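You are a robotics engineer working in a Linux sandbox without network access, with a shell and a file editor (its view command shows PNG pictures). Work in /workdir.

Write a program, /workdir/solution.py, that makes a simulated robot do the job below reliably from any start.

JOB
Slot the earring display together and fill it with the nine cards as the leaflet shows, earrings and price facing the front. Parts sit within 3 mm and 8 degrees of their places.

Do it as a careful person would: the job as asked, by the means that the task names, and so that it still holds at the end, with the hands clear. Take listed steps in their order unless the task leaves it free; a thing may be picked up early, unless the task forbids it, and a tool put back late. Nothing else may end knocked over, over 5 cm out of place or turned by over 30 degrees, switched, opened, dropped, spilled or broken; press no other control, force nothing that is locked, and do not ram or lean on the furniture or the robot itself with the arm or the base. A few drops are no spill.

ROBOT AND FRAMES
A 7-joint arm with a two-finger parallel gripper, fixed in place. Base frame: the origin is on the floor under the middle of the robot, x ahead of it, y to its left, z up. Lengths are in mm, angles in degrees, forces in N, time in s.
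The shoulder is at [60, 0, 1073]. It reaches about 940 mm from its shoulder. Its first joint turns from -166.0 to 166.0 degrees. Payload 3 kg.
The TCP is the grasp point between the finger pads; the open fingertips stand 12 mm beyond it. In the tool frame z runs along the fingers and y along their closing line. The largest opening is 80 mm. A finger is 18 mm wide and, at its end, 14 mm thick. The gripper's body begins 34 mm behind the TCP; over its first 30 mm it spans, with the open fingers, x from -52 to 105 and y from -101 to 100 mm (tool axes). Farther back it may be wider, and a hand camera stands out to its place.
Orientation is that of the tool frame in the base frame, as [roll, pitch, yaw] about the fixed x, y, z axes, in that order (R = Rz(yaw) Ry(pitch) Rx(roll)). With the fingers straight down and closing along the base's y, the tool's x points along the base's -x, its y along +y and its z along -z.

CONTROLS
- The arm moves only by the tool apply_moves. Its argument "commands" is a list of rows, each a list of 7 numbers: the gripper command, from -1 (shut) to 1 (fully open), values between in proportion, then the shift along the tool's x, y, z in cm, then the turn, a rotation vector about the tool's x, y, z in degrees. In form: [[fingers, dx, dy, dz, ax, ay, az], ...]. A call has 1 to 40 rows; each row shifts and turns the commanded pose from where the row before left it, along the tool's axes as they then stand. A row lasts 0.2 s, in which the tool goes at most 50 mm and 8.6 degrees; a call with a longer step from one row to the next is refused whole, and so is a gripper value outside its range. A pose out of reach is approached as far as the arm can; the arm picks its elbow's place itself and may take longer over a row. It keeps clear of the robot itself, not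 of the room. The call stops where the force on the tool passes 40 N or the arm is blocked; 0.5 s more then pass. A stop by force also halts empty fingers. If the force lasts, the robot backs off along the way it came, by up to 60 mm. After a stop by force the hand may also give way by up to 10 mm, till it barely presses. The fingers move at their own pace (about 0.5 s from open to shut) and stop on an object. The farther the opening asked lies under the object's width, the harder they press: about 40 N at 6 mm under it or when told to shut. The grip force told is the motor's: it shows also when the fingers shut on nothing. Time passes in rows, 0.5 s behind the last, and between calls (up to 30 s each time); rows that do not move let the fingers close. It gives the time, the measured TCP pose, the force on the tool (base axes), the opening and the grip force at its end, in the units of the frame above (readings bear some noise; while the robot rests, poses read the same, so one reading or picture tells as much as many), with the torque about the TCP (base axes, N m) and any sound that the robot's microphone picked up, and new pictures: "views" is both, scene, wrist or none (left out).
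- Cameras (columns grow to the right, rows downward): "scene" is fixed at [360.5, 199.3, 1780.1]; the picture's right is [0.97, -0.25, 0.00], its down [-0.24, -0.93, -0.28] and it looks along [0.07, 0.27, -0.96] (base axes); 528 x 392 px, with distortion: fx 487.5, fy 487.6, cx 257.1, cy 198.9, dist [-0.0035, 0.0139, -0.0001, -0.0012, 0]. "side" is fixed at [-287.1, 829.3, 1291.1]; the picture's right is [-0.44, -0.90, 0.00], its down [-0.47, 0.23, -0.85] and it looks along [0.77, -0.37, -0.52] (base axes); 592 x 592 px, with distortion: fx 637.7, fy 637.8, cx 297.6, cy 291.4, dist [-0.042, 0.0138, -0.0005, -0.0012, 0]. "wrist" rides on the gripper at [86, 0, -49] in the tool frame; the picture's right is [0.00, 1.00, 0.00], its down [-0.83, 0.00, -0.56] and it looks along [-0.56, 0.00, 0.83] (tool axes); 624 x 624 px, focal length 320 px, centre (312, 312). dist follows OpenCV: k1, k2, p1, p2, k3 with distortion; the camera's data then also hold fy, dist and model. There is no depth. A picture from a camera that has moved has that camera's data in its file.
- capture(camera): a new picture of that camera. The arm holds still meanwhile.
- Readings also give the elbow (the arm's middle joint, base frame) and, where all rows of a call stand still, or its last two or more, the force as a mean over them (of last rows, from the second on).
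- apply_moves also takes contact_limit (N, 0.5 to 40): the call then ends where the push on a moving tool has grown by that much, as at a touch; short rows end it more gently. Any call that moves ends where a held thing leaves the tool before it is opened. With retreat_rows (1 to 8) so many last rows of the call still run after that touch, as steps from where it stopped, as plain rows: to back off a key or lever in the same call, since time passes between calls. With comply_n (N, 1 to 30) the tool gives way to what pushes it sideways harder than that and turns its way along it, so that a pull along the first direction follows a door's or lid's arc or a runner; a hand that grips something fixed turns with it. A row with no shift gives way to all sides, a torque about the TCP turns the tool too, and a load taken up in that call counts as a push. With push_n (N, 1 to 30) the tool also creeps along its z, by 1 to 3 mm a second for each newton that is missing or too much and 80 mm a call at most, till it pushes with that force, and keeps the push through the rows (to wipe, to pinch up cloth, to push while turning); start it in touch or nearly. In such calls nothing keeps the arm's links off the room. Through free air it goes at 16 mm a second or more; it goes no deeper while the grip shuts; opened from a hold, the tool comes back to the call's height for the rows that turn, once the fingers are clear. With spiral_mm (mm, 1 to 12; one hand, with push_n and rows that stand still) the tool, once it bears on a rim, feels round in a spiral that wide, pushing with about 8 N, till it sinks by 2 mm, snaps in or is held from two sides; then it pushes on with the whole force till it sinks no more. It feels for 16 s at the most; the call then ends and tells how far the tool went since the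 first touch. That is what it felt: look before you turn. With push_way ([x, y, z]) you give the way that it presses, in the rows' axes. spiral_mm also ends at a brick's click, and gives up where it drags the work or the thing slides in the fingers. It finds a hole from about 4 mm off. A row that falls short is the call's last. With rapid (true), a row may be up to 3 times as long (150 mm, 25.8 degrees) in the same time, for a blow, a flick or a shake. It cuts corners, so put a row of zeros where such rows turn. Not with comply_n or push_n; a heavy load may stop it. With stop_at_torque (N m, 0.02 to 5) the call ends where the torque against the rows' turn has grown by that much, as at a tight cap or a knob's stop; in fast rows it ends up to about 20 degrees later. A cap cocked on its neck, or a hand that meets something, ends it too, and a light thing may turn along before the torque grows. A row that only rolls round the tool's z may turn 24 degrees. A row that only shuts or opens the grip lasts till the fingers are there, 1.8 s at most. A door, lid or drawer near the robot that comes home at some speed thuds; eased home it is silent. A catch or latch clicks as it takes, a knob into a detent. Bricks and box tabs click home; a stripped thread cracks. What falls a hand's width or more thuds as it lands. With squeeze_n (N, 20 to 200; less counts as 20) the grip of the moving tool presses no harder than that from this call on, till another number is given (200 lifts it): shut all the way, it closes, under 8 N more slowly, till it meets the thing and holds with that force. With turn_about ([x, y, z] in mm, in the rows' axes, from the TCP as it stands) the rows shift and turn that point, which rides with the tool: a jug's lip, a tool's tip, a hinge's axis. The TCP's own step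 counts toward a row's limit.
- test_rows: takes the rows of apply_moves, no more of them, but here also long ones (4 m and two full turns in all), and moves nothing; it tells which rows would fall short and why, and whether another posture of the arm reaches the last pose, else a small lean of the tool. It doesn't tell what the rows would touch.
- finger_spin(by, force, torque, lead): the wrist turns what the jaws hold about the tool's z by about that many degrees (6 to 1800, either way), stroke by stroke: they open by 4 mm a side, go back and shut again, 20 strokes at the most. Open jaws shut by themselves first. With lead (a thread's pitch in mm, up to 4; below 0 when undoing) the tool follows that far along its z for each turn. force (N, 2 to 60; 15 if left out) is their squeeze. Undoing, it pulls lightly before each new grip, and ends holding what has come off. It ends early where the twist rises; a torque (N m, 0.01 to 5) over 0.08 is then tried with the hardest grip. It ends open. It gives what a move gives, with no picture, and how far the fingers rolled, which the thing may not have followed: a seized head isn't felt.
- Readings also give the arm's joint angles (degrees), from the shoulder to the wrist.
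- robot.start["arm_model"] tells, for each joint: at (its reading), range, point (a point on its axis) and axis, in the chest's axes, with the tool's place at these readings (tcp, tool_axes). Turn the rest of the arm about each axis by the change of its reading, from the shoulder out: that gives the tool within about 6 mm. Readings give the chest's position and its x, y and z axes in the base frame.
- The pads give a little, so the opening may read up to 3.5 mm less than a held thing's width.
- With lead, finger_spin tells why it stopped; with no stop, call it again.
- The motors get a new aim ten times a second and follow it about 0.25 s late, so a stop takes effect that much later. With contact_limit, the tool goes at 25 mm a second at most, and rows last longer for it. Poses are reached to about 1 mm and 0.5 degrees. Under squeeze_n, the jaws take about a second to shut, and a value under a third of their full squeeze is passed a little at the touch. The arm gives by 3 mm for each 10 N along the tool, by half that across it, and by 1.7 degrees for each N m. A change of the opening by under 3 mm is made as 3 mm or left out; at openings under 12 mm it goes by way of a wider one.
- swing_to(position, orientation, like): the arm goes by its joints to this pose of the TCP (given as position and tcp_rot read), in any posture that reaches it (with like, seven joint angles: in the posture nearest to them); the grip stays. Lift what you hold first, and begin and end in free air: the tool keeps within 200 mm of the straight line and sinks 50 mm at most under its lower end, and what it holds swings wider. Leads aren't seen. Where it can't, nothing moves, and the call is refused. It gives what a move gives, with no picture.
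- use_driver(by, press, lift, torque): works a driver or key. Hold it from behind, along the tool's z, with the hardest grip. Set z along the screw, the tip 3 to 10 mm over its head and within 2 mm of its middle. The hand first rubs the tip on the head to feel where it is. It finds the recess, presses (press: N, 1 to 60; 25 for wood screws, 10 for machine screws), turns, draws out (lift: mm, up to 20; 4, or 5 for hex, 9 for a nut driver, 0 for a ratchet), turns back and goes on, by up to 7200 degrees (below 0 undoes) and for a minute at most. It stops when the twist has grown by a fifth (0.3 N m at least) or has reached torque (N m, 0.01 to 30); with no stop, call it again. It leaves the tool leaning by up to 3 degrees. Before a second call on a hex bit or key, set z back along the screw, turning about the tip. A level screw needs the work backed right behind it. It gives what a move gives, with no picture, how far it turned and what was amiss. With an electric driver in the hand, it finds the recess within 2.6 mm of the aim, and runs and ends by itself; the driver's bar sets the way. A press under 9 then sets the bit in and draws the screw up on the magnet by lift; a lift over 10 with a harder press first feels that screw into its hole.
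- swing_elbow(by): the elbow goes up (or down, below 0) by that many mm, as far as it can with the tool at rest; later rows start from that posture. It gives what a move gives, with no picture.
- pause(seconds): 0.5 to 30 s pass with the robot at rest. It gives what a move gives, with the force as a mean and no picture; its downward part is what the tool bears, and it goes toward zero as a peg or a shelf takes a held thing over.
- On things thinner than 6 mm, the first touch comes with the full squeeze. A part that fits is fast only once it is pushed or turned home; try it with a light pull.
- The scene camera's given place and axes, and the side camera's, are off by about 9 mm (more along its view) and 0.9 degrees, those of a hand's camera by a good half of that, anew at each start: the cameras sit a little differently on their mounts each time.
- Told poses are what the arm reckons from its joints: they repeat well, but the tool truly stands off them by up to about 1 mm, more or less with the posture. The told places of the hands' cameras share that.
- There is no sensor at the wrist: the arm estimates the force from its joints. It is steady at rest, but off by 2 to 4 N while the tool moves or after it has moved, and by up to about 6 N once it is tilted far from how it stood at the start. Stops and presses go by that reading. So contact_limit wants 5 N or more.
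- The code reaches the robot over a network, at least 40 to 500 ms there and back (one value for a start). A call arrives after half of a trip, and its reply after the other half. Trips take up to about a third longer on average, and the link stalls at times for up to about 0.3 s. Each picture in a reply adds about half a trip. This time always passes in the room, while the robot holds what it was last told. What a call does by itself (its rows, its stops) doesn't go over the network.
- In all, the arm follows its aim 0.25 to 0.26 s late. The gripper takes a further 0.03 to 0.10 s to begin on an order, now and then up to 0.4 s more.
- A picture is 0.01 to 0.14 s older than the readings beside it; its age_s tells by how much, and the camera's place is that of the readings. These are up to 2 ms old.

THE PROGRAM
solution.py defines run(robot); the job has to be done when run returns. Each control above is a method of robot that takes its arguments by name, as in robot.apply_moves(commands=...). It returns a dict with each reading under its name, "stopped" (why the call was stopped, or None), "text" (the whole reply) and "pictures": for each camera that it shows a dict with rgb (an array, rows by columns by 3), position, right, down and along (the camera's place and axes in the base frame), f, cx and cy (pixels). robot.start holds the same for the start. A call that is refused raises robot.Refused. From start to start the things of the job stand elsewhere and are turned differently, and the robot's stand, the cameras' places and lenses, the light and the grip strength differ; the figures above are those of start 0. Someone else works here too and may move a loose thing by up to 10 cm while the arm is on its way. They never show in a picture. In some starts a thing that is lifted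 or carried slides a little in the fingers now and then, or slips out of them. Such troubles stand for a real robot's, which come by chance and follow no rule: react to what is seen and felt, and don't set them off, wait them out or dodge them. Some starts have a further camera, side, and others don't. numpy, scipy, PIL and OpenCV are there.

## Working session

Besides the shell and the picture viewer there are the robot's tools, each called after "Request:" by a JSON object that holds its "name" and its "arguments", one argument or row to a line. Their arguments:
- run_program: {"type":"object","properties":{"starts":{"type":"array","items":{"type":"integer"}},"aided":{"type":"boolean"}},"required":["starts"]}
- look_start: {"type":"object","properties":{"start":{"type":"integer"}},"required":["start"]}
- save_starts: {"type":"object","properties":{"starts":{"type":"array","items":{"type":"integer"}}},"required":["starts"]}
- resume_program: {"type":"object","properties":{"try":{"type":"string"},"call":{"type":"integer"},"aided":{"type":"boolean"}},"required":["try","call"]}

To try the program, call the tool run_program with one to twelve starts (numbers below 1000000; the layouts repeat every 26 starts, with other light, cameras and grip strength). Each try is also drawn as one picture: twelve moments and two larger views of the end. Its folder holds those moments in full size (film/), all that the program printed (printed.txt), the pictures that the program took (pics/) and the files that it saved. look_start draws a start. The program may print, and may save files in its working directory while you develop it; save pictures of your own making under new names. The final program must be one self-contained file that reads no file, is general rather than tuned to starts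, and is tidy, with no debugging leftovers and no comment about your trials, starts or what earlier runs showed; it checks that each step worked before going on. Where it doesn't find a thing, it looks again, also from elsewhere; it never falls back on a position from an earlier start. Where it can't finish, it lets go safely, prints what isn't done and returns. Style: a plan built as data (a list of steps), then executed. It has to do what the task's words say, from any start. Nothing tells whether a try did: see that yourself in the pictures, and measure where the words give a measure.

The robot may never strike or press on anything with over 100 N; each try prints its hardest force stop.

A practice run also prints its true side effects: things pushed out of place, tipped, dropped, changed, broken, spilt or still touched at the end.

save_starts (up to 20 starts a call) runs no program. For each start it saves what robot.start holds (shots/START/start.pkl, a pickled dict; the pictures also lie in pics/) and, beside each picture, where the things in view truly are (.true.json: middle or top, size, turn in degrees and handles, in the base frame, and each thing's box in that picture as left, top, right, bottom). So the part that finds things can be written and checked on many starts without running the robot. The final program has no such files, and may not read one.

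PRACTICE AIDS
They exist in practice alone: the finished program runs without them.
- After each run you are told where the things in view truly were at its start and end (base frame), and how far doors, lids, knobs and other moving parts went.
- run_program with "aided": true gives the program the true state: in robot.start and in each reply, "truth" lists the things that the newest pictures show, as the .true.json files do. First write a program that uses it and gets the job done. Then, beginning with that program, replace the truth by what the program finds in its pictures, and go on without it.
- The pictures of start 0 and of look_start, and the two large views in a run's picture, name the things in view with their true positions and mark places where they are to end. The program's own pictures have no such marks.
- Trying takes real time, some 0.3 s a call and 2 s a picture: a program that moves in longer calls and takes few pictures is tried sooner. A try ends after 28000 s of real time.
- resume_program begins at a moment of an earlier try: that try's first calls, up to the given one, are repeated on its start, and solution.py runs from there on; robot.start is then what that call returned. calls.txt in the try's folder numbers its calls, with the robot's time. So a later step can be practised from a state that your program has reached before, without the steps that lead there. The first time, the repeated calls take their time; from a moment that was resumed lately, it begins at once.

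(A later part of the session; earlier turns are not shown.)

```bash
cd /workdir && sed -n 1,330p src/d_job.py
```

```text
# ---------------------------------------------------------------- the plan

@dataclass
class Step:
    """A part goes into its support, to the seat in the support's frame, sliding in by depth."""
    name: str
    shape: Shape
    support: str
    seat: np.ndarray
    depth: float


# Sides and rails are set toward the back of their play, as the cards lean forward in theirs.
ROWS = {"front": ("pink", "teal", "black"), "middle": ("teal", "black", "pink"),
        "top": ("black", "pink", "teal")}
PLAN = [
    Step("left side", SIDE, "base", shift(-90, 15.4, 4) @ spin(z=90), 10),
    Step("right side", SIDE, "base", shift(90, 15.4, 4) @ spin(z=90), 10),
    Step("front rail", RAIL, "base", shift(0, -26.4, 25), 11),
    Step("middle rail", RAIL, "base", shift(0, 13.6, 55), 11),
    Step("top rail", RAIL, "base", shift(0, 53.6, 85), 11),
    Step("left cone", CONE, "base", shift(-102, -66, 14), 10),
    Step("right cone", CONE, "base", shift(102, -66, 14), 10),
    Step("plaque", PLAQUE, "base", shift(0, -68, 4), 10),
] + [Step(f"{colour} card of the {row} row", card, f"{row} rail",
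          shift(70 * (colours.index(colour) - 1), 0.1, 10), 10)
     for row, colours in ROWS.items() for colour, card in CARDS.items()]

BASE_VIEWS = [hand(0, -15, 120), hand(0, 20, 105, 0, 20), hand(20, 0, 140, 90),
              hand(10, 0, 105, 90, 25), hand(0, 10, 150, 170)]
SURVEY = [((SIDE, RAIL), [hand(-290, -20, 230), hand(-340, -40, 200, -30)]),
          ((*CARDS.values(), PLAQUE, CONE), [hand(250, -30, 220), hand(330, -20, 190)])]
AREAS = [(450, -50), (450, 60), (270, -30), (-270, -30), (0, -60), (-450, -20)]
REVIEW, PARKED = hand(0, -50, 190, 0, 15), hand(0, -120, 260, 0, -15)

# The tray and the table, the other goods that may lie on it, and the board with the leaflet.
GROUND = np.array([box(MAT_X + RIM, (MAT_Y[0] - RIM, MAT_Y[1] + RIM), (-50, 0)),
                   box(900, (TABLE_EDGE, 600), (-50, -TABLE_DROP))])
GOODS = np.array([box((430 * s, 900 * s), (TABLE_EDGE, 600), (-50, 30)) for s in (-1, 1)])
LEAFLET_POSE, LEAFLET = shift(0, 144, 0) @ spin(x=-30), box(218, (0, 20), (-12, 420))[None]

# How well a fit has to be rated, and how far a part may be from where it is thought to be.
SURE, LIKELY, POSSIBLE = 0.82, 0.7, 0.48
IN_RACK, ON_FLAT = (1.5, 1.5, 0.4, 2.5, 0.1, 0.5), (3, 3, 0.5, 0.4, 0.4, 3)
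IN_SEAT, AS_SUPPORT = (1, 1, 1.5, 2, 0.5, 0.5), (2, 2, 0.7, 0.15, 0.15, 0.4)
SUNK_IN_HAND, SWUNG_IN_HAND = (0.4, 0.6, 6, 2, 0.5, 0.8), (1.5, 0.8, 6, 3, 4, 1.5)

ATTEMPTS = 7
ON_RIM = (5, 5)
TRIES = [(0, 0), ON_RIM, (0, 0), (-1.3, 0), (1.3, 0), (0, 1), (0, -1), (-2.6, 0), (2.6, 0),
         (-4, 0), (4, 0)]


@dataclass
class Spot:
    """Where a part may be put: its seat in a support's frame, and how deep it slides in there."""
    support: Thing
    seat: np.ndarray
    depth: float = 0.0
    cost: float = 0.0

    @property
    def T(self):
        return self.support.T @ self.seat


def resting(shape, turn):
    """The pose of a part, so turned, that rests with its middle over the origin."""
    T = shift(*-apply(turn, shape.middle)) @ turn
    return shift(z=-apply(T, shape.corners)[:, 2].min()) @ T


def stances(shape, fallen):
    """The ways in which a part may stand in the tray's frame, or lie if it may have fallen."""
    if shape is RAIL:
        return [spin(z=a) for a in span(90, 2)]
    if shape is SIDE:
        return [spin(z=0), spin(z=180)]
    if shape is CONE:
        return [np.eye(4)] + [resting(CONE, spin(z=a) @ spin(y=tilt)) for a in range(0, 360, 12)
                              for tilt in (90, 104.4) if fallen]
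    return [spin(x=a) for a in ((0,) if shape is PLAQUE else (0, 3, 5.5, -5.5))]


@lru_cache(maxsize=None)
def grasps(shape, firm):
    """The ways to hold a part, as (cost, pose of the tool in the part's frame).

    A cone may also be taken by its tip, which does for carrying but is not firm.
    """
    pads = [(i, hand(x, 0, z, 90, pitch)) for i, (x, z) in enumerate(shape.holds)
            for pitch in span(135 if shape is CONE else 55, 5)]
    if shape is CONE and not firm:
        pads += [(8 + abs(roll) / 4, hand(0, 0, 47, 90, pitch) @ spin(x=roll))
                 for pitch in span(30, 5) for roll in (0, -8, 8)]
    turns = [(0, a) for a in range(0, 360, 8)] if shape is CONE else [(0, 0), (3, 180)]
    tools = [(cost + more, shift(T[0, 3]) @ spin(z=a) @ shift(-T[0, 3]) @ T @ shift(z=-6))
             for cost, T in pads for more, a in turns]
    return [(cost, T) for cost, T in tools
            if clearance(T, HAND_BOXES, [(np.eye(4), shape.boxes)]) > 1.5]


def squared(T, shape):
    """A part's pose in the tool frame, once the pads have centred it and turned it flat."""
    if shape is CONE:
        turn = np.cross(T[:3, 2], T[:3, 2] * (1, 0, 1))
    else:
        turn = np.cross(T[:3, 1], (0, np.sign(T[1, 1]), 0))
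    T = spin(*np.degrees(turn)) @ T
    return shift(y=-T[1, 3]) @ T


def misfit(part, T):
    """How far a part is from the pose T: the shift of its foot, and its turn."""
    off = inv(T) @ part.T
    turn = between(off[:3, 2], (0, 0, 1)) if part.shape is CONE else norm(rotvec(off))
    return norm(off[:3, 3]), turn


# ---------------------------------------------------------------- the job

class Job:
    def __init__(self, robot):
        self.robot, self.arm = robot, Arm(robot)
        self.base = Thing(BASE, np.eye(4))
        self.loose, self.placed, self.emptied = [], {"base": self.base}, []
        self.origin, self.lost_at = [], []
        self.phantoms, self.shunned = [], []

    # What stands where

    @property
    def tray(self):
        return self.base.T

    def parts(self, but=None):
        return [t.solid for t in (*self.loose, *self.placed.values()) if t is not but]

    def racks(self):
        return [t.rack for t in self.loose + self.emptied if t.racked]

    def obstacles(self, but=None):
        return self.parts(but) + self.racks() + [(self.tray @ LEAFLET_POSE, LEAFLET)]

    def solids(self, but=None):
        return self.obstacles(but) + [(self.tray, GROUND)]

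    def hiders(self, but=None):
        held = self.arm.held
        return self.parts(but) + ([(self.arm.T @ held.T, held.shape.boxes)] if held else [])

    def missing(self, shape):
        return sum(step.shape is shape and step.name not in self.placed for step in PLAN) \
            - sum(t.shape is shape for t in self.loose)

    def seat(self, step):
        return Spot(self.placed[step.support], step.seat, step.depth)

    def ground(self, around, reach, step):
        """Places on the tray, the base and the table, about a point of the tray's frame."""
        x, y = (grid(span(reach[0], step), span(reach[1], step)) + around[:2]).T
        z = np.where(off_mat(x, y) < RIM + 6, 0, -TABLE_DROP) + 14 * (abs(x) < 125) * (abs(y) < 85)
        return apply(self.tray, np.c_[x, y, z][y > TABLE_EDGE])

    # Finding things

    def find_tray(self):
        """Roughly the tray's frame; the arm goes aside if it may be hiding it."""
        arm = self.arm
        home = shift(*arm.T[:2, 3] * (360 / norm(arm.T[:2, 3]) - 1), 30) @ arm.T
        yield tray_in(self.robot.start["pictures"]["scene"])
        for aside in (45, -45, 80):
            arm.move(spin(z=aside) @ home)
            yield tray_in(self.robot.capture(camera="scene")["pictures"]["scene"])

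    def find_base(self):
        """Finds the display's base, and with it how the hand camera really sits on its mount."""
        arm = self.arm
        for tray in (tray for tray, score in self.find_tray() if score > 0.35):
            arm.move(tray @ hand(0, -20, 270))
            shots = [arm.shot()]
            firsts = [base_in(shots[0], tray, 45, 56, 4.5)]
            note("first", firsts[0].quality)
            if firsts[0].quality < POSSIBLE:
                continue
            tray = levelled(firsts[0].T)
            for view in BASE_VIEWS:
                arm.move(tray @ view)
                shots.append(arm.shot())
                firsts.append(base_in(shots[-1], tray, 24, 24, 1.5))
            base = fit(Thing(BASE, tray), shots, [], (10, 10, 10, 1, 1, 3), tray, (2.5, 3, 2, 2),
                       firsts, mount_sigmas=(5, 5, 5, 0.6, 0.6, 0.6))
            note("base", base.T[:3, 3], rotvec(base.T), base.quality, shots[0].mount[:3, 3])
            if base.quality > LIKELY:
                arm.mount, self.base.T = shots[0].mount, levelled(base.T)
                return
            arm.move(tray @ hand(0, -20, 270))
        raise Mishap("the display's base can't be found")

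    def track(self, shot):
        """The tray slides when it is pushed, so all on it is moved to where the base shows."""
        seen = locate(self.base, [shot], self.hiders(self.base), AS_SUPPORT)
        note("track", (inv(self.tray) @ seen.T)[:3, 3], rotvec(inv(self.tray) @ seen.T), seen.quality)
        if seen.quality > LIKELY:
            slide = shift(z=self.tray[2, 3] - seen.T[2, 3]) @ levelled(seen.T) @ inv(self.tray)
            for thing in (*self.loose, *self.placed.values(), *self.emptied):
                thing.T = slide @ thing.T

    def measure(self, part, shots, sigmas=None, tries=1500):
        sigmas = (IN_RACK if part.racked else ON_FLAT) if sigmas is None else sigmas
        return locate(part, shots, self.hiders(part), sigmas, levelled(part.T), tries)

    def sightings(self, shape, shots, places, fallen=False):
        """Time and again, the best fit of a part of this kind where none is known to be."""
        racked = shape.holder is not None
        turns = [pose(self.tray[:3, :3]) @ turn for turn in stances(shape, fallen)]
        ranked = islice(distinct(rank(shape, shots, turns, places, racked), shape, 8), 80)
        guesses, fits = [Thing(shape, T, racked) for T in ranked], {}

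        def unknown(thing):
            taken = self.parts() + [t.rack for t in self.loose if t.racked]
            room = clearance(*thing.rack, taken) if racked else \
                clearance(*thing.solid, self.solids())
            return room > -3 and all(t.shape is not shape or norm(t.middle - thing.middle) > 15
                                     for t in self.loose + self.phantoms)

        while True:
            for guess in islice(filter(unknown, guesses), 5):
                fits[guess] = fits.get(guess) or self.measure(guess, shots, tries=300)
            yield max(filter(unknown, fits.values()), key=lambda t: t.quality,
                      default=Thing(shape, self.tray))

    def survey(self):
        """Forgets where the loose parts were, and finds them from above."""
        self.loose = []
        places = self.ground((0, -10), (440, 150), 2.5)
        for shapes, views in SURVEY:
            for view in views:
                if any(map(self.missing, shapes)):
                    self.travel(self.tray @ view)
                    shot = self.arm.shot()
                for shape in filter(self.missing, shapes):
                    for part in islice(self.sightings(shape, [shot], places), self.missing(shape)):
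                        if part.quality < (LIKELY if part.racked else SURE):
                            break
                        note("found", part.shape.name, apply(inv(self.tray), part.T[:3, 3]), part.quality)
                        self.loose.append(part)

    def outlooks(self, point, distance):
        """Poses of the hand from which to see a point, each from a new side, the front first."""
        here = shift(*point) @ pose(self.tray[:3, :3])
        options = [(abs(yaw) / 30, here @ hand(0, 0, 0, yaw, pitch) @ shift(z=-distance))
                   for yaw in span(150, 30) for pitch in span(30, 15)]
        sights = []
        for _, tool in sorted(self.possible(options, self.arm.opening), key=lambda o: o[0]):
            sight = point - apply(tool, CAMERA)
            if all(between(sight, other) > 25 for other in sights):
                sights.append(sight)
                yield tool

    def search(self, shape):
        """Looks at one area after the other, from several sides, for a part that is missing."""
        best = Thing(shape, self.tray)
        for x, y in self.lost_at + AREAS:
            shots = []
            for view in islice(self.outlooks(apply(self.tray, (x, y, 0)), 150), 4):
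                self.travel(view)
                shots.append(self.arm.shot())
            seen = next(self.sightings(shape, shots, self.ground((x, y), (120, 120), 3), True))
            note("search", (x, y), len(shots), apply(inv(self.tray), seen.middle), seen.quality)
            best = max(best, seen, key=lambda t: t.quality)
            if best.quality > LIKELY:
                break
        if best.quality < POSSIBLE:
            raise Mishap(f"no {shape.name} can be found")
        self.loose.append(best)

    def examine(self, part, sigmas, views=(), least=1):
        """The part as it shows from some sides, and from more while that leaves doubt."""
        more = self.outlooks(part.middle, 60 + part.shape.radius)
        shots, seen = [], Thing(part.shape, part.T)
        for tool in islice(chain(islice(more, least - len(views)), views, more), 4):
            self.travel(tool)
            shots.append(self.arm.shot())
            if len(shots) >= least:
                seen = self.measure(part, shots, np.multiply(sigmas, 1 + len(shots) - least))
                note("look", apply(inv(self.tray), seen.T[:3, 3]), rotvec(inv(part.T) @ seen.T), seen.quality)
                if seen.quality > SURE:
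                    break
        return seen

    # Getting about

    def room(self, tool, opening, but=None):
        return min(clearance(tool, HAND_BOXES, self.solids(but) + [(self.tray, GOODS)]),
                   clearance(tool, finger_boxes(opening), self.solids(but)))

    def travel(self, goal):
        """Goes to the goal, no higher than what is in the way asks for."""
        arm, held = self.arm, self.arm.held

        def free(tool):
            return self.room(tool, max(arm.gap, arm.opening)) > 10 and \
                (not held or clearance(tool @ held.T, held.shape.boxes, self.solids()) > 15)

        arm.raise_elbow()
        for height in min(arm.T[2, 3], goal[2, 3]) + np.arange(0, 400, 10):
            way = [shift(z=max(0, height - T[2, 3])) @ T for T in (arm.T, goal)]
            if all(map(free, arm.path(way[1:], 20.0, False, start=way[0]))):
                break
        if not arm.move(*way, goal):
            self.shunned.append(goal)
            raise Mishap(f"the arm did not get there ({arm.stopped or 'out of reach'})")

    def possible(self, options, opening, but=None):
        """Those (cost, tool, ...) that are in reach and have room on the way down, easy first."""
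        reachable = []
        for cost, tool, *rest in options:
            if tool[2, 2] < -0.56:
                wrist = abs(self.arm.wrist_at(tool))
                far = min(spare_reach(backed_off(tool, by)) for by in (0, 50))
                near = 400 - 2.5 * lean(tool) - far
                if wrist < WRIST_RANGE and min(far, near) > 0:
                    cost += lean(tool) / 10 + max(0, wrist - 110) / 10 + 60 / (min(far, near) + 6)
                    reachable.append((cost, tool, *rest))
        for cost, tool, *rest in sorted(reachable, key=lambda o: o[0]):
            if self.room(tool, opening, but) > 0.5:
                room = min(self.room(backed_off(tool, by), opening, but) for by in (0, 12, 25, 50))
```

```bash
cd /workdir && sed -n 330,650p src/d_job.py; cat dev/hooks.py; cat lg.sh
```

```text
                room = min(self.room(backed_off(tool, by), opening, but) for by in (0, 12, 25, 50))
                cost += 2 * max(0, 5 - room) + 10 * sum(
                    norm(T[:2, 3] - tool[:2, 3]) < 60 and norm(rotvec(inv(T) @ tool)) < 12
                    for T in self.shunned)
                if room > 0.5:
                    yield (cost, tool, *rest)

    # Choosing

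    def seating(self, part, held, spots):
        """The best (cost, tool, spot) that brings a part, held at that pose, to one of the spots."""
        shape = part.shape
        wish = self.tray[:3, 0] if shape is RAIL else -self.tray[:3, 1]
        tools = [(spot, spot.T @ spin(z=a) @ inv(held)) for spot in spots for a in shape.turns]
        options = [(spot.cost + between(T[:3, 0], wish) / 30 * (len(shape.turns) > 1), T, spot)
                   for spot, T in tools]
        return min(islice(self.possible(options, shape.opening, part), 4), key=lambda o: o[0],
                   default=None)

    def way(self, part, spots):
        """The best (cost, grasp) to take the part to one of the spots, if there is any."""
        tools = [(cost, part.T @ T, T)
                 for cost, T in grasps(part.shape, all(spot.depth for spot in spots))]
        ways = ((cost, T, self.seating(part, inv(T), spots))
                for cost, _, T in self.possible(tools, part.shape.opening, part))
        return min(islice(((cost + end[0], T) for cost, T, end in ways if end), 40),
                   key=lambda o: o[0], default=None)

    def choose(self, shape, seat):
        """A part, a grasp and the spots it goes to: the seat if one grasp will do, else a stopover."""
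        parts = [t for t in self.loose if t.shape is shape]
        parts = [t for t in parts if norm(t.T[:3, 3] - seat[0].T[:3, 3]) < 30] or parts
        ways = [(part, self.way(part, seat)) for part in parts]
        ways = [(way[0] + apply(inv(self.tray), part.middle)[1] / 10, part, way[1], seat)
                for part, way in ways if way]
        if ways:
            return min(ways, key=lambda o: o[0])[1:]
        for part in parts:
            for spots in self.stopovers(part):
                way = self.way(part, spots)
                if way:
                    return part, way[1], spots
        raise Mishap(f"no {shape.name} can be taken")

    def free_places(self, part):
        """Poses on the mat with room for a part, the roomiest first, well apart from each other."""
        def merit(T):
            room = clearance(self.tray @ T, part.shape.boxes, self.obstacles(part))
            return min(room, 90) - abs(norm((self.tray @ T)[:2, 3]) - 560) / 10

        places = [shift(x, y, 0) for x in span(330, 15) for y in (-95, -70, -45, 0)]
        return distinct(sorted(places, key=merit, reverse=True), part.shape, 60)

    def stopovers(self, part):
        """Lists of spots where a part may be put down to be taken anew, the most useful first.

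        A part goes into an empty rack, or onto a free place of the mat. A cone is stood up there,
        leaning no more than lets it fall upright, or else laid so that it can be stood up.
        """
        shape = part.shape
        if shape.holder is not None:
            yield [Spot(rack, np.eye(4), 10, norm(rack.T[:2, 3]) / 20) for rack in self.emptied
                   if rack.shape is shape
                   and all(norm(t.T[:3, 3] - rack.T[:3, 3]) > 15 for t in self.loose)]
            return
        places = list(islice(self.free_places(part), 2))
        if shape is not CONE:
            yield [Spot(self.base, T) for T in places]
            return
        standing = [Spot(self.base, T @ resting(CONE, spin(z=a) @ spin(y=tilt)), cost=tilt / 4)
                    for T in places for tilt in (0, 12, 24)
                    for a in (range(0, 360, 90) if tilt else [0])]
        yield standing
        lying = [T @ resting(CONE, spin(z=a) @ spin(y=104.4))
                 for T in places for a in range(0, 360, 45)]
        ways = [(T, self.way(Thing(CONE, self.tray @ T), standing)) for T in lying]
        yield [Spot(self.base, T, cost=way[0]) for T, way in ways if way]

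    def view_of(self, shape, grasp):
        """A pose over a grasp from which the part shows well; thin parts are seen from aside."""
        aside = grasp[:3, 1] * -np.sign(grasp[:3, 1] @ (self.tray[:3, 1] + self.tray[:3, 0] / 2))
        return shift(*aside * (50 if shape.width < 10 else 0)) @ shift(z=50) @ grasp

    # Taking and putting

    def pick(self, part, grasp):
        arm, shape = self.arm, part.shape
        note("grasp", grasp[:3, 3], lean(part.T @ grasp))
        arm.opening, doubtful = shape.opening, [part] * (part.quality < LIKELY)
        seen = self.examine(part, IN_RACK if part.racked else ON_FLAT,
                            [self.view_of(shape, part.T @ grasp)], least=2)
        if seen.quality < (POSSIBLE if shape is CONE else LIKELY):
            self.phantoms += doubtful
            raise Mishap(f"the {shape.name} is not where it was")
        part.T = seen.T
        tool = part.T @ grasp
        clear = backed_off(tool, 20 + part.corners[:, 2].max() - tool[2, 3])
        self.travel(backed_off(tool, 50))
        arm.move(clear)
        arm.settle(clear, np.zeros(3), 0.6)
        if not arm.feel(tool):
            self.shunned.append(tool)
            arm.move(backed_off(arm.T, 50))
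            raise Mishap("the fingers met something")
        arm.grip(0)
        note("grip", arm.gap, (inv(tool) @ arm.T)[:3, 3])
        if not 0.35 < arm.gap < shape.width + 2:
            arm.grip(shape.opening)
            arm.move(backed_off(arm.T, 50))
            self.phantoms += doubtful
            raise Mishap(f"the fingers missed the {shape.name}")
        self.loose.remove(part)
        self.origin = [Spot(self.base, inv(self.tray) @ part.T)]
        if part.racked:
            rack = Thing(shape, levelled(part.T), True)
            self.emptied = [t for t in self.emptied if norm(t.middle - rack.middle) > 15] + [rack]
            self.origin = [Spot(rack, np.eye(4), 10)]
        arm.held = Thing(shape, squared(inv(arm.T) @ part.T, shape))
        if not arm.move(shift(z=30) @ arm.T, step=10):
            raise Mishap(f"the {shape.name} did not lift")
        if self.look_in_hand(arm.shot()) > 4.5:
            raise Mishap(f"the {shape.name} slid in the fingers")

    def look_in_hand(self, shot):
        """Measures the held part anew, and tells how far its foot has moved in the fingers."""
        held, tool = self.arm.held, self.arm.T
        thing, level = Thing(held.shape, tool @ held.T), np.cross(tool[:3, 1], (0, 0, 1))
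        pads = shift(*apply(tool, (0, 0, 6))) @ spin(z=heading(level))
        sunk, swung = (locate(thing, [shot], [], sigmas, pads)
                       for sigmas in (SUNK_IN_HAND, SWUNG_IN_HAND))
        seen = swung if swung.quality > sunk.quality + 0.1 else sunk
        note("in hand", (seen.T - thing.T)[:3, 3] @ pads[:3, :3], rotvec(inv(pads) @ seen.T @ inv(thing.T) @ pads), sunk.quality, swung.quality)
        if seen.quality > POSSIBLE:
            held.T = inv(tool) @ seen.T
        return misfit(seen, thing.T)[0]

    def look_at(self, support, shot):
        self.track(shot)
        if support.shape is RAIL:
            seen = self.measure(support, [shot], AS_SUPPORT)
            note("support", (inv(support.T) @ seen.T)[:3, 3], rotvec(inv(support.T) @ seen.T), seen.quality)
            support.T = seen.T if seen.quality > LIKELY else support.T

    def lower(self, target, depth, feel_round):
        """Feels the held part down to the target, and tells by how much it stays too high."""
        arm, foot = self.arm, self.arm.held.T[:3, 3]
        aim = target @ inv(arm.held.T)
        over = shift(z=depth + 4) @ aim
        arm.move(shift(z=arm.T[2, 3] - aim[2, 3]) @ aim)
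        if arm.feel(over):
            arm.settle(over, foot)
            arm.feel(shift(z=-3) @ aim, 12.0, step=2.0)
        if feel_round and apply(arm.T, foot)[2] > target[2, 3] + 3:
            arm.feel_round()
        note("in", (inv(target) @ arm.T @ arm.held.T)[:3, 3], rotvec(inv(target) @ arm.T @ arm.held.T))
        return apply(arm.T, foot)[2] - target[2, 3]

    def put(self, spots):
        """Sets the held part down at one of the spots and lets go. Gives it as it stands.

        If it does not go in at once, a touch on the rim tells how low it hangs in the fingers.
        Then it is tried a little to each side; rails would tip if it felt round on them.
        """
        arm, held, shape = self.arm, self.arm.held, self.arm.held.shape
        choice = self.seating(held, held.T, spots)
        if not choice:
            raise Mishap("the hand has no room at the place")
        _, tool, spot = choice
        turn, steady = inv(spot.T) @ tool @ held.T, RAIL not in (shape, spot.support.shape)
        self.travel(shift(z=spot.depth + 20) @ tool)
        for count, offset in enumerate(TRIES[:5] if steady else TRIES):
            shot = arm.shot()
            if not count:
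                self.look_in_hand(shot)
            self.look_at(spot.support, shot)
            target = spot.T @ shift(*offset) @ turn
            short = self.lower(target, spot.depth, steady and count > 1)
            if offset is ON_RIM:
                held.T = inv(arm.T) @ shift(z=spot.depth - 1 - short) @ arm.T @ held.T
            elif short < 3 or not spot.depth:
                part = Thing(shape, spot.T @ turn)
                self.let_go(part)
                return part
            arm.move(shift(z=spot.depth + 6) @ arm.T, step=10)
        raise Mishap(f"the {shape.name} does not go in")

    def let_go(self, part):
        arm = self.arm
        arm.grip(part.shape.opening)
        arm.move(backed_off(arm.T, 22 + part.corners[:, 2].max() - arm.T[2, 3]), step=15)

    def put_away(self):
        """Frees the hand: the part goes back where it came from, or else onto the mat."""
        held = self.arm.held
        if held:
            flat = [Spot(self.base, T) for T in islice(self.free_places(held), 3)]
            for spots in (self.origin, self.origin, flat):
                try:
                    if self.arm.held:
                        self.put(spots)
                except Mishap as why:
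                    print(f"putting the {held.shape.name} away: {why}")

    # Checking

    def check(self, step, views=()):
        """Looks for a step's part at its seat. Only if it sits there is the step done."""
        seat = self.seat(step).T
        seen = self.examine(self.placed.setdefault(step.name, Thing(step.shape, seat)), IN_SEAT, views)
        del self.placed[step.name]
        away, turn = min(misfit(seen, seat @ spin(z=a)) for a in step.shape.turns)
        note("check", away, turn, seen.quality)
        if seen.quality > LIKELY and away < 3 and turn < 8:
            self.placed[step.name] = seen
        elif seen.quality > LIKELY:
            self.loose.append(seen)

    def review(self):
        """Looks the display over; a part that carries no other and is not in place is done again."""
        self.travel(self.tray @ REVIEW)
        shot = self.arm.shot()
        self.track(shot)
        for step in PLAN:
            part = self.placed[step.name]
            seen = self.measure(part, [shot], IN_SEAT)
            note("review", step.name, apply(inv(self.tray), seen.middle), misfit(seen, part.T), seen.quality)
            if step.shape not in (SIDE, RAIL) and \
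                    (seen.quality < LIKELY or misfit(seen, part.T)[0] > 2.5):
                self.check(step)

    # Doing a step

    def attempt(self, step):
        """Takes a part to the step's seat or, where no one grasp will do for that, nearer to it."""
        shape, seat = step.shape, [self.seat(step)]
        if not any(t.shape is shape for t in self.loose):
            self.search(shape)
        part, grasp, spots = self.choose(shape, seat)
        self.pick(part, grasp)
        part = self.put(spots)
        if spots is seat:
            self.placed[step.name] = part
            self.check(step, [self.view_of(shape, part.T @ grasp)])
        else:
            note("stopover", apply(inv(self.tray), part.T[:3, 3]), part.T[:3, 2])
            if shape is CONE and part.T[2, 2] > 0.5:
                part.T = shift(*part.T[:2, 3], self.tray[2, 3])
            part.racked, part.quality = shape.holder is not None, 1.0
            self.loose.append(part)

    def recover(self, step):
        """Frees the hand and finds out anew where everything is."""
        arm = self.arm
        self.put_away()
        if arm.held:
            raise Mishap("the hand can't be freed")
        self.lost_at = [tuple(apply(inv(self.tray), arm.T[:3, 3])[:2])]
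        at_seat = norm((arm.T - self.seat(step).T)[:2, 3]) < 60
        arm.grip(max(arm.opening, step.shape.opening))
        self.travel(self.tray @ REVIEW)
        self.track(arm.shot())
        self.survey()
        if at_seat and self.missing(step.shape) > 0:
            self.check(step)

    def carry_out(self, step):
        troubled = False
        for _ in range(ATTEMPTS):
            try:
                if troubled:
                    self.recover(step)
                troubled = False
                if step.name not in self.placed:
                    self.attempt(step)
            except Mishap as why:
                print(f"{step.name}: {why}")
                note("MISHAP", why)
                troubled = True
            if step.name in self.placed:
                self.lost_at = []
                return
        raise Mishap(f"the {step.name} could not be fitted")

    def stand_down(self):
        """Lets go of what the hand may hold, and takes the hand clear."""
        self.put_away()
        if self.arm.held:
            self.arm.feel(shift(z=-250) @ self.arm.T)
            self.arm.grip(self.arm.held.shape.opening)
        self.travel(self.tray @ PARKED)


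def run(robot):
    job = Job(robot)

    def undone():
        return [step for step in PLAN if step.name not in job.placed]

    try:
        job.find_base()
        try:
            job.survey()
            for _ in range(3):
                if undone():
                    for step in undone():
                        note("==", step.name)
                        job.carry_out(step)
                    job.review()
        finally:
            job.stand_down()
    except (Mishap, robot.Refused) as why:
        print(f"Stopped: {why}")
    print("Not done: " + ", ".join(s.name for s in undone()) if undone() else "All is in place.")


# ======== development hooks
import pickle as _pk, time as _time
_n=[0]; _log=open('log.txt','a'); _job=[None]; _t0=_time.time()
def _fmt(a):
    if isinstance(a,(np.ndarray,tuple,list)) and len(a) and not isinstance(a[0],str): return '('+' '.join('%.1f'%v for v in np.ravel(a))+')'
    if isinstance(a,(float,np.floating)): return '%.2f'%a
    return str(a)
def note(*a):
    print('[s%d c%d]'%(_n[0],_calls[0]),*map(_fmt,a),file=_log,flush=True)
_calls=[0]
_shot=Arm.shot
def _save_shot(self):
    _r=self.robot.capture(camera='wrist'); s=Shot(_r['pictures']['wrist'],self.T,self.gap,self.mount); _n[0]+=1; _calls[0]+=1; s.n=_n[0]; j=_job[0]
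    state=dict(tray=j.tray,loose=[(t.shape.name,t.T,t.racked) for t in j.loose],placed={k:(t.shape.name,t.T) for k,t in j.placed.items()},held=self.held and (self.held.shape.name,self.held.T),emptied=[(t.shape.name,t.T) for t in j.emptied])
    _pk.dump(dict(pic=dict(rgb=s.rgb,f=s.f,cx=312.,cy=312.,position=s.told[:3,3],right=s.told[:3,0],down=s.told[:3,1],along=s.told[:3,2]),tool=s.tool,gap=self.gap,mount=self.mount,state=state,truth=_r.get('truth')),open(f's{_n[0]:03d}.pkl','wb'))
    return s
Arm.shot=_save_shot
_read=Arm.read
def _log_read(self,reply):
    _calls[0]+=1; self.reply=reply
    t=reply.get('text','')
    if (reply['stopped'] and 'as much as was asked' not in t) or 'sound' in t or 'hear' in t: note('   reply:',reply['stopped'],[x for x in t.split(' | ') if 'sound' in x or 'hear' in x],'gap',reply['finger_gap'],'F',np.array(reply['wrist_force']))
    open('replies.txt','a').write('c%d %s\n'%(_calls[0],t.replace('\n',' | ')))
    _read(self,reply)
Arm.read=_log_read
_init=Job.__init__
def _keep(self,robot):
    _job[0]=self; _init(self,robot)
Job.__init__=_keep
#!/usr/bin/env python3
"""lg.sh RUN [all]: the steps of a run in which something stood out."""
import sys,re
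run=sys.argv[1]; full=len(sys.argv)>2
steps=[[]]
for l in open(f'/workdir/runs/{run}/log.txt'):
    tag,_,t=l.strip().partition('] ')
    if t.startswith('=='): steps.append([])
    steps[-1].append((tag[1:],t))
for st in steps:
    T=[t for _,t in st]; why=[]
    n=lambda k:sum(t.startswith(k) for t in T)
    if n('MISHAP') or n('in (')>1 or n('look')>2 or n('stopover') or n('search'): why.append('!')
    num=lambda t:[float(x) for x in re.findall(r'-?\d+\.\d+',t)]
    for t in T:
        v=num(t)
        if t.startswith('in hand') and (abs(v[2])>2.5 or v[6]<0.7 or v[7]>v[6]+0.1): why.append(t)
        if t.startswith('track') and (max(map(abs,v[:2]))>1.5 or v[6]<0.8): why.append(t)
        if t.startswith('support') and (max(map(abs,v[:2]))>1.8 or v[6]<0.8): why.append(t)
        if t.startswith('check') and (v[0]>2 or v[2]<0.8): why.append(t)
        if t.startswith('review') and (v[3]>2 or v[5]<0.75): why.append(t)
    if full and (sys.argv[2]=='all' or sys.argv[2] in T[0]):
        print(' '.join(f'[{a}] {t}' if t.startswith(('==','MISHAP','in hand','look')) else t for a,t in st if not t.startswith(('found','review'))))
    elif why and not full:
        print(T[0][:32],f'[{st[0][0]}]',' ; '.join([w for w in why if w!='!'][:5]),'| ins',n('in ('),'looks',n('look'),[t[7:] for t in T if t.startswith('MISHAP')],[t for t in T if t.startswith('stopover')])
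print(open(f'/workdir/runs/{run}/printed.txt').read().strip().split('\n')[-1][:200])
```

```bash
cd /workdir && ls runs | tail -12; for s in 29 36 30; do echo "=== $s"; ./lg.sh 017_start$s; done; cat dev/v.py; cat dev/slides.py; cat dev/common.py
```

```text
013_start2
013_start22
013_start3
014_start10
015_start11
016_start11
017_start29
017_start30
017_start34
017_start36
017_start43
017_start48
=== 29
== right side [s13 c43] track (0.0 0.0 0.0) (0.0 0.0 -0.0) 0.00 | ins 4 looks 3 [] ['stopover (-274.9 50.6 0.2) (0.0 0.0 1.0)']
== front rail [s24 c99]  | ins 7 looks 8 [] []
== middle rail [s47 c216] in hand (0.0 0.3 -3.0) (-0.2 -0.0 -0.1) 0.90 0.91 | ins 3 looks 6 [] []
== plaque [s77 c360] track (-0.0 -0.0 0.0) (0.0 0.0 0.0) 0.00 | ins 2 looks 4 ['the hand has no room at the place', 'the arm did not get there (out of reach)'] []
== teal card of the front row [s105 c464] in hand (0.0 0.5 -1.0) (-0.2 0.0 -0.4) 0.69 0.71 | ins 1 looks 2 [] []
== black card of the front row [s110 c489] in hand (2.7 0.5 0.7) (-0.2 -1.3 0.1) 0.61 0.79 ; track (0.7 -0.0 0.1) (0.0 0.0 0.0) 0.00 ; track (1.0 0.0 0.0) (0.0 0.0 0.0) 0.00 ; track (0.2 0.0 -0.1) (0.0 0.0 0.0) 0.38 ; track (0.1 0.0 -0.1) (0.0 0.0 0.1) 0.38 | ins 31 looks 4 ['the black card does not go in', 'the black card does not go in'] []
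== teal card of the middle row [s162 c811] in hand (0.0 -0.1 -5.4) (-0.3 -0.0 -0.2) 0.84 0.87 | ins 2 looks 3 ['the teal card slid in the fingers'] []
== black card of the middle row [s174 c863] in hand (0.5 0.4 -0.7) (-0.2 -0.3 -0.1) 0.51 0.51 | ins 0 looks 4 ['the black card slipped out of the fingers', 'no black card can be found', 'no black card can be found', 'no black card can be found', 'no black card can be found', 'no black card can be found', 'the black card is not where it was'] []
Not done: black card of the middle row, pink card of the top row, teal card of the top row, black card of the top row
=== 36
== right side [s14 c41]  | ins 3 looks 2 [] []
== front rail [s21 c83]  | ins 3 looks 6 [] []
== middle rail [s36 c159]  | ins 2 looks 4 [] []
== right cone [s56 c248] track (-0.0 0.0 0.0) (0.0 0.0 -0.0) 0.00 | ins 3 looks 4 [] ['stopover (-330.0 -45.8 15.3) (-0.7 -0.7 -0.2)', 'stopover (-265.2 -70.0 5.1) (0.3 -0.3 0.9)']
== plaque [s73 c328] check 0.80 0.93 0.57 | ins 1 looks 5 ['no plaque can be found', 'the arm did not get there (out of reach)', 'no plaque can be found', 'no plaque can be found', 'no plaque can be found', 'no plaque can be found'] []
Not done: plaque, pink card of the front row, teal card of the front row, black card of the front row, pink card of the middle row, teal card of the middle row, black card of the middle row, pink card
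=== 30
== middle rail [s23 c91] in hand (-0.1 -0.4 0.4) (1.4 -0.2 0.1) 0.89 1.00 | ins 2 looks 4 [] []
== plaque [s48 c204] in hand (0.1 -0.7 -4.3) (-2.1 -0.0 0.0) 1.00 1.00 | ins 1 looks 2 [] []
== teal card of the front row [s58 c245]  | ins 7 looks 2 [] []
== black card of the front row [s69 c311] in hand (0.1 -0.1 -3.1) (0.1 -0.1 -0.2) 0.87 0.86 | ins 1 looks 2 [] []
== teal card of the middle row [s79 c358]  | ins 3 looks 2 [] []
== teal card of the top row [s96 c449] in hand (-0.2 -0.1 -5.3) (-0.1 0.1 -0.5) 0.86 0.88 ; check 2.30 4.02 0.91 | ins 15 looks 3 ['the teal card does not go in'] []
== black card of the top row [s120 c610] review plaque (-0.5 -67.8 20.8) (0.6 0.2) 0.58 ; review teal card of the top row (69.7 51.2 133.8) (0.3 0.2) 0.00 ; check 2.22 4.82 1.00 | ins 1 looks 4 [] []
All is in place.
exec(open('/workdir/dev/common.py').read())
# usage: v.py run cols scale radius n:name ...
run=sys.argv[1]; cols,scale,rad=map(int,sys.argv[2:5]); ims=[]
for a in sys.argv[5:]:
    n,_,name=a.partition(':'); s=load(run,int(n)); T=things_of(s)
    if name=='-': ims.append(overlay(s,[],scale=scale)); continue
    if not name: ims.append(overlay(s,T,scale=scale)); continue
    t=things_of(s)[-1] if name=='held' else nearest(s,name)
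    ims.append(overlay(s,[t],[o.solid for o in T if norm(o.T-t.T)>1e-6],scale,(t.middle,rad)))
sheet(ims,cols)
exec(open('/workdir/dev/common.py').read())
KEY={'side':'side','rail':'rail','cone':'cone','plaque':'plaque'}
for run in sys.argv[1:]:
    print('==',run); out=[]
    for f in sorted(glob.glob(f'/workdir/runs/{run}/s*.pkl')):
        d=pickle.load(open(f,'rb')); st=d['state']
        if not st['held'] or not d['truth']: continue
        sh=SH[st['held'][0]]; t=Thing(sh,d['tool']@st['held'][1])
        key=KEY.get(sh.name,sh.name.split()[0])
        c=[x for x in d['truth'] if key in x['name']]
        if not c: continue
        x=min(c,key=lambda x:norm(np.array(x['centre'])-t.middle))
        e=(np.array(x['centre'])-t.middle)@t.T[:3,:3]
        if norm(e)>40: continue
        out.append('%s %s (%.1f %.1f %.1f) t%d/%.0f'%(f[-7:-4],sh.name[:6],*e,x['tilt'],between(t.T[:3,2],(0,0,1))))
    print(' | '.join(out))
import sys,pickle,time,glob,os
_src=''.join(open('/workdir/src/'+f).read() for f in ('a_geom.py','b_vision.py'))
exec(_src)
np.set_printoptions(precision=2,suppress=True,linewidth=160)
def load(run,n,mount=None):
    d=pickle.load(open(f'/workdir/runs/{run}/s{n:03d}.pkl','rb'))
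    s=Shot(d['pic'],d['tool'],d['gap'],d['mount'] if mount is None else mount); s.d=d
    return s
def overlay(shot,things,others=None,scale=2,crop=None,colour=(0,255,0),pts=True):
    im=cv2.resize(shot.rgb,None,fx=scale,fy=scale,interpolation=cv2.INTER_CUBIC)
    for t in things:
        oth=[o.solid for o in things if o is not t] if others is None else others
        local,pix,across,found,outline=shot.match(t,oth,2.5)
        if not len(local): continue
        p=shot.project(apply(t.T,local))
        for q,f,m in zip(p,found,pix):
            ok=f and norm(q-m)<1.2
            cv2.circle(im,tuple(np.rint(((q+.5)*scale-.5)*16).astype(int)),max(12,scale*6),colour if ok else (255,0,0),-1,cv2.LINE_AA,4)
    if crop is not None:
        c=shot.project(np.array(crop[0],float)); r=crop[1]
        x0,y0=np.clip(np.rint(c-r),0,624-2*r).astype(int)
        im=im[y0*scale:(y0+2*r)*scale,x0*scale:(x0+2*r)*scale]
    return np.ascontiguousarray(im[::-1,::-1])
def sheet(ims,cols,out='/workdir/v1.png'):
    from PIL import Image
    ims=list(ims)
    while len(ims)%cols: ims.append(ims[0]*0)
    Image.fromarray(np.vstack([np.hstack(ims[i:i+cols]) for i in range(0,len(ims),cols)])).save(out)
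def recal(run):
    f=f'/workdir/runs/{run}/cal2.pkl'
    if os.path.exists(f): return pickle.load(open(f,'rb'))
    D,_=pickle.load(open(f'/workdir/runs/{run}/cal.pkl','rb'))
    shots=[load(run,n,np.eye(4)) for n in range(1,7)]
    D=shift(*D[:3,3])@spin(z=heading(D[:3,0]))
    firsts=[]
    for s in shots:
        ranked=rank(BASE,[s],[spin(z=heading(D[:3,0])+a) for a in span(1.5,1.5)],apply(D,grid(span(21,3),span(21,3),span(21,3))))
        fits=[fit(Thing(BASE,T),[s],[],(10,10,10,1.5,1.5,3),reaches=(8,6,4,2.5,2)) for T in islice(distinct(ranked,BASE,4),3)]
        firsts.append(max(fits,key=lambda t:t.quality))
    base=fit(Thing(BASE,D),shots,[],(10,10,10,1,1,3),reaches=(2.5,3,2,2),mount_sigmas=(5,5,5,.6,.6,.6),firsts=firsts)
    pickle.dump((base.T,shots[0].mount),open(f,'wb'))
    return base.T,shots[0].mount
SH={s.name:s for s in (BASE,SIDE,RAIL,CONE,PLAQUE,*CARDS.values())}
def things_of(s):
    st=s.d['state']
    T=[Thing(SH[n],T,r) for n,T,r in st['loose']]+[Thing(SH[n],T) for n,T in st['placed'].values()]
    if st['held']: T.append(Thing(SH[st['held'][0]],s.tool@st['held'][1]))
    return T
def nearest(s,name,p=None):
    p=s.tool[:3,3] if p is None else p
    return min((t for t in things_of(s) if name in t.shape.name),key=lambda t:norm(t.middle-p))
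```

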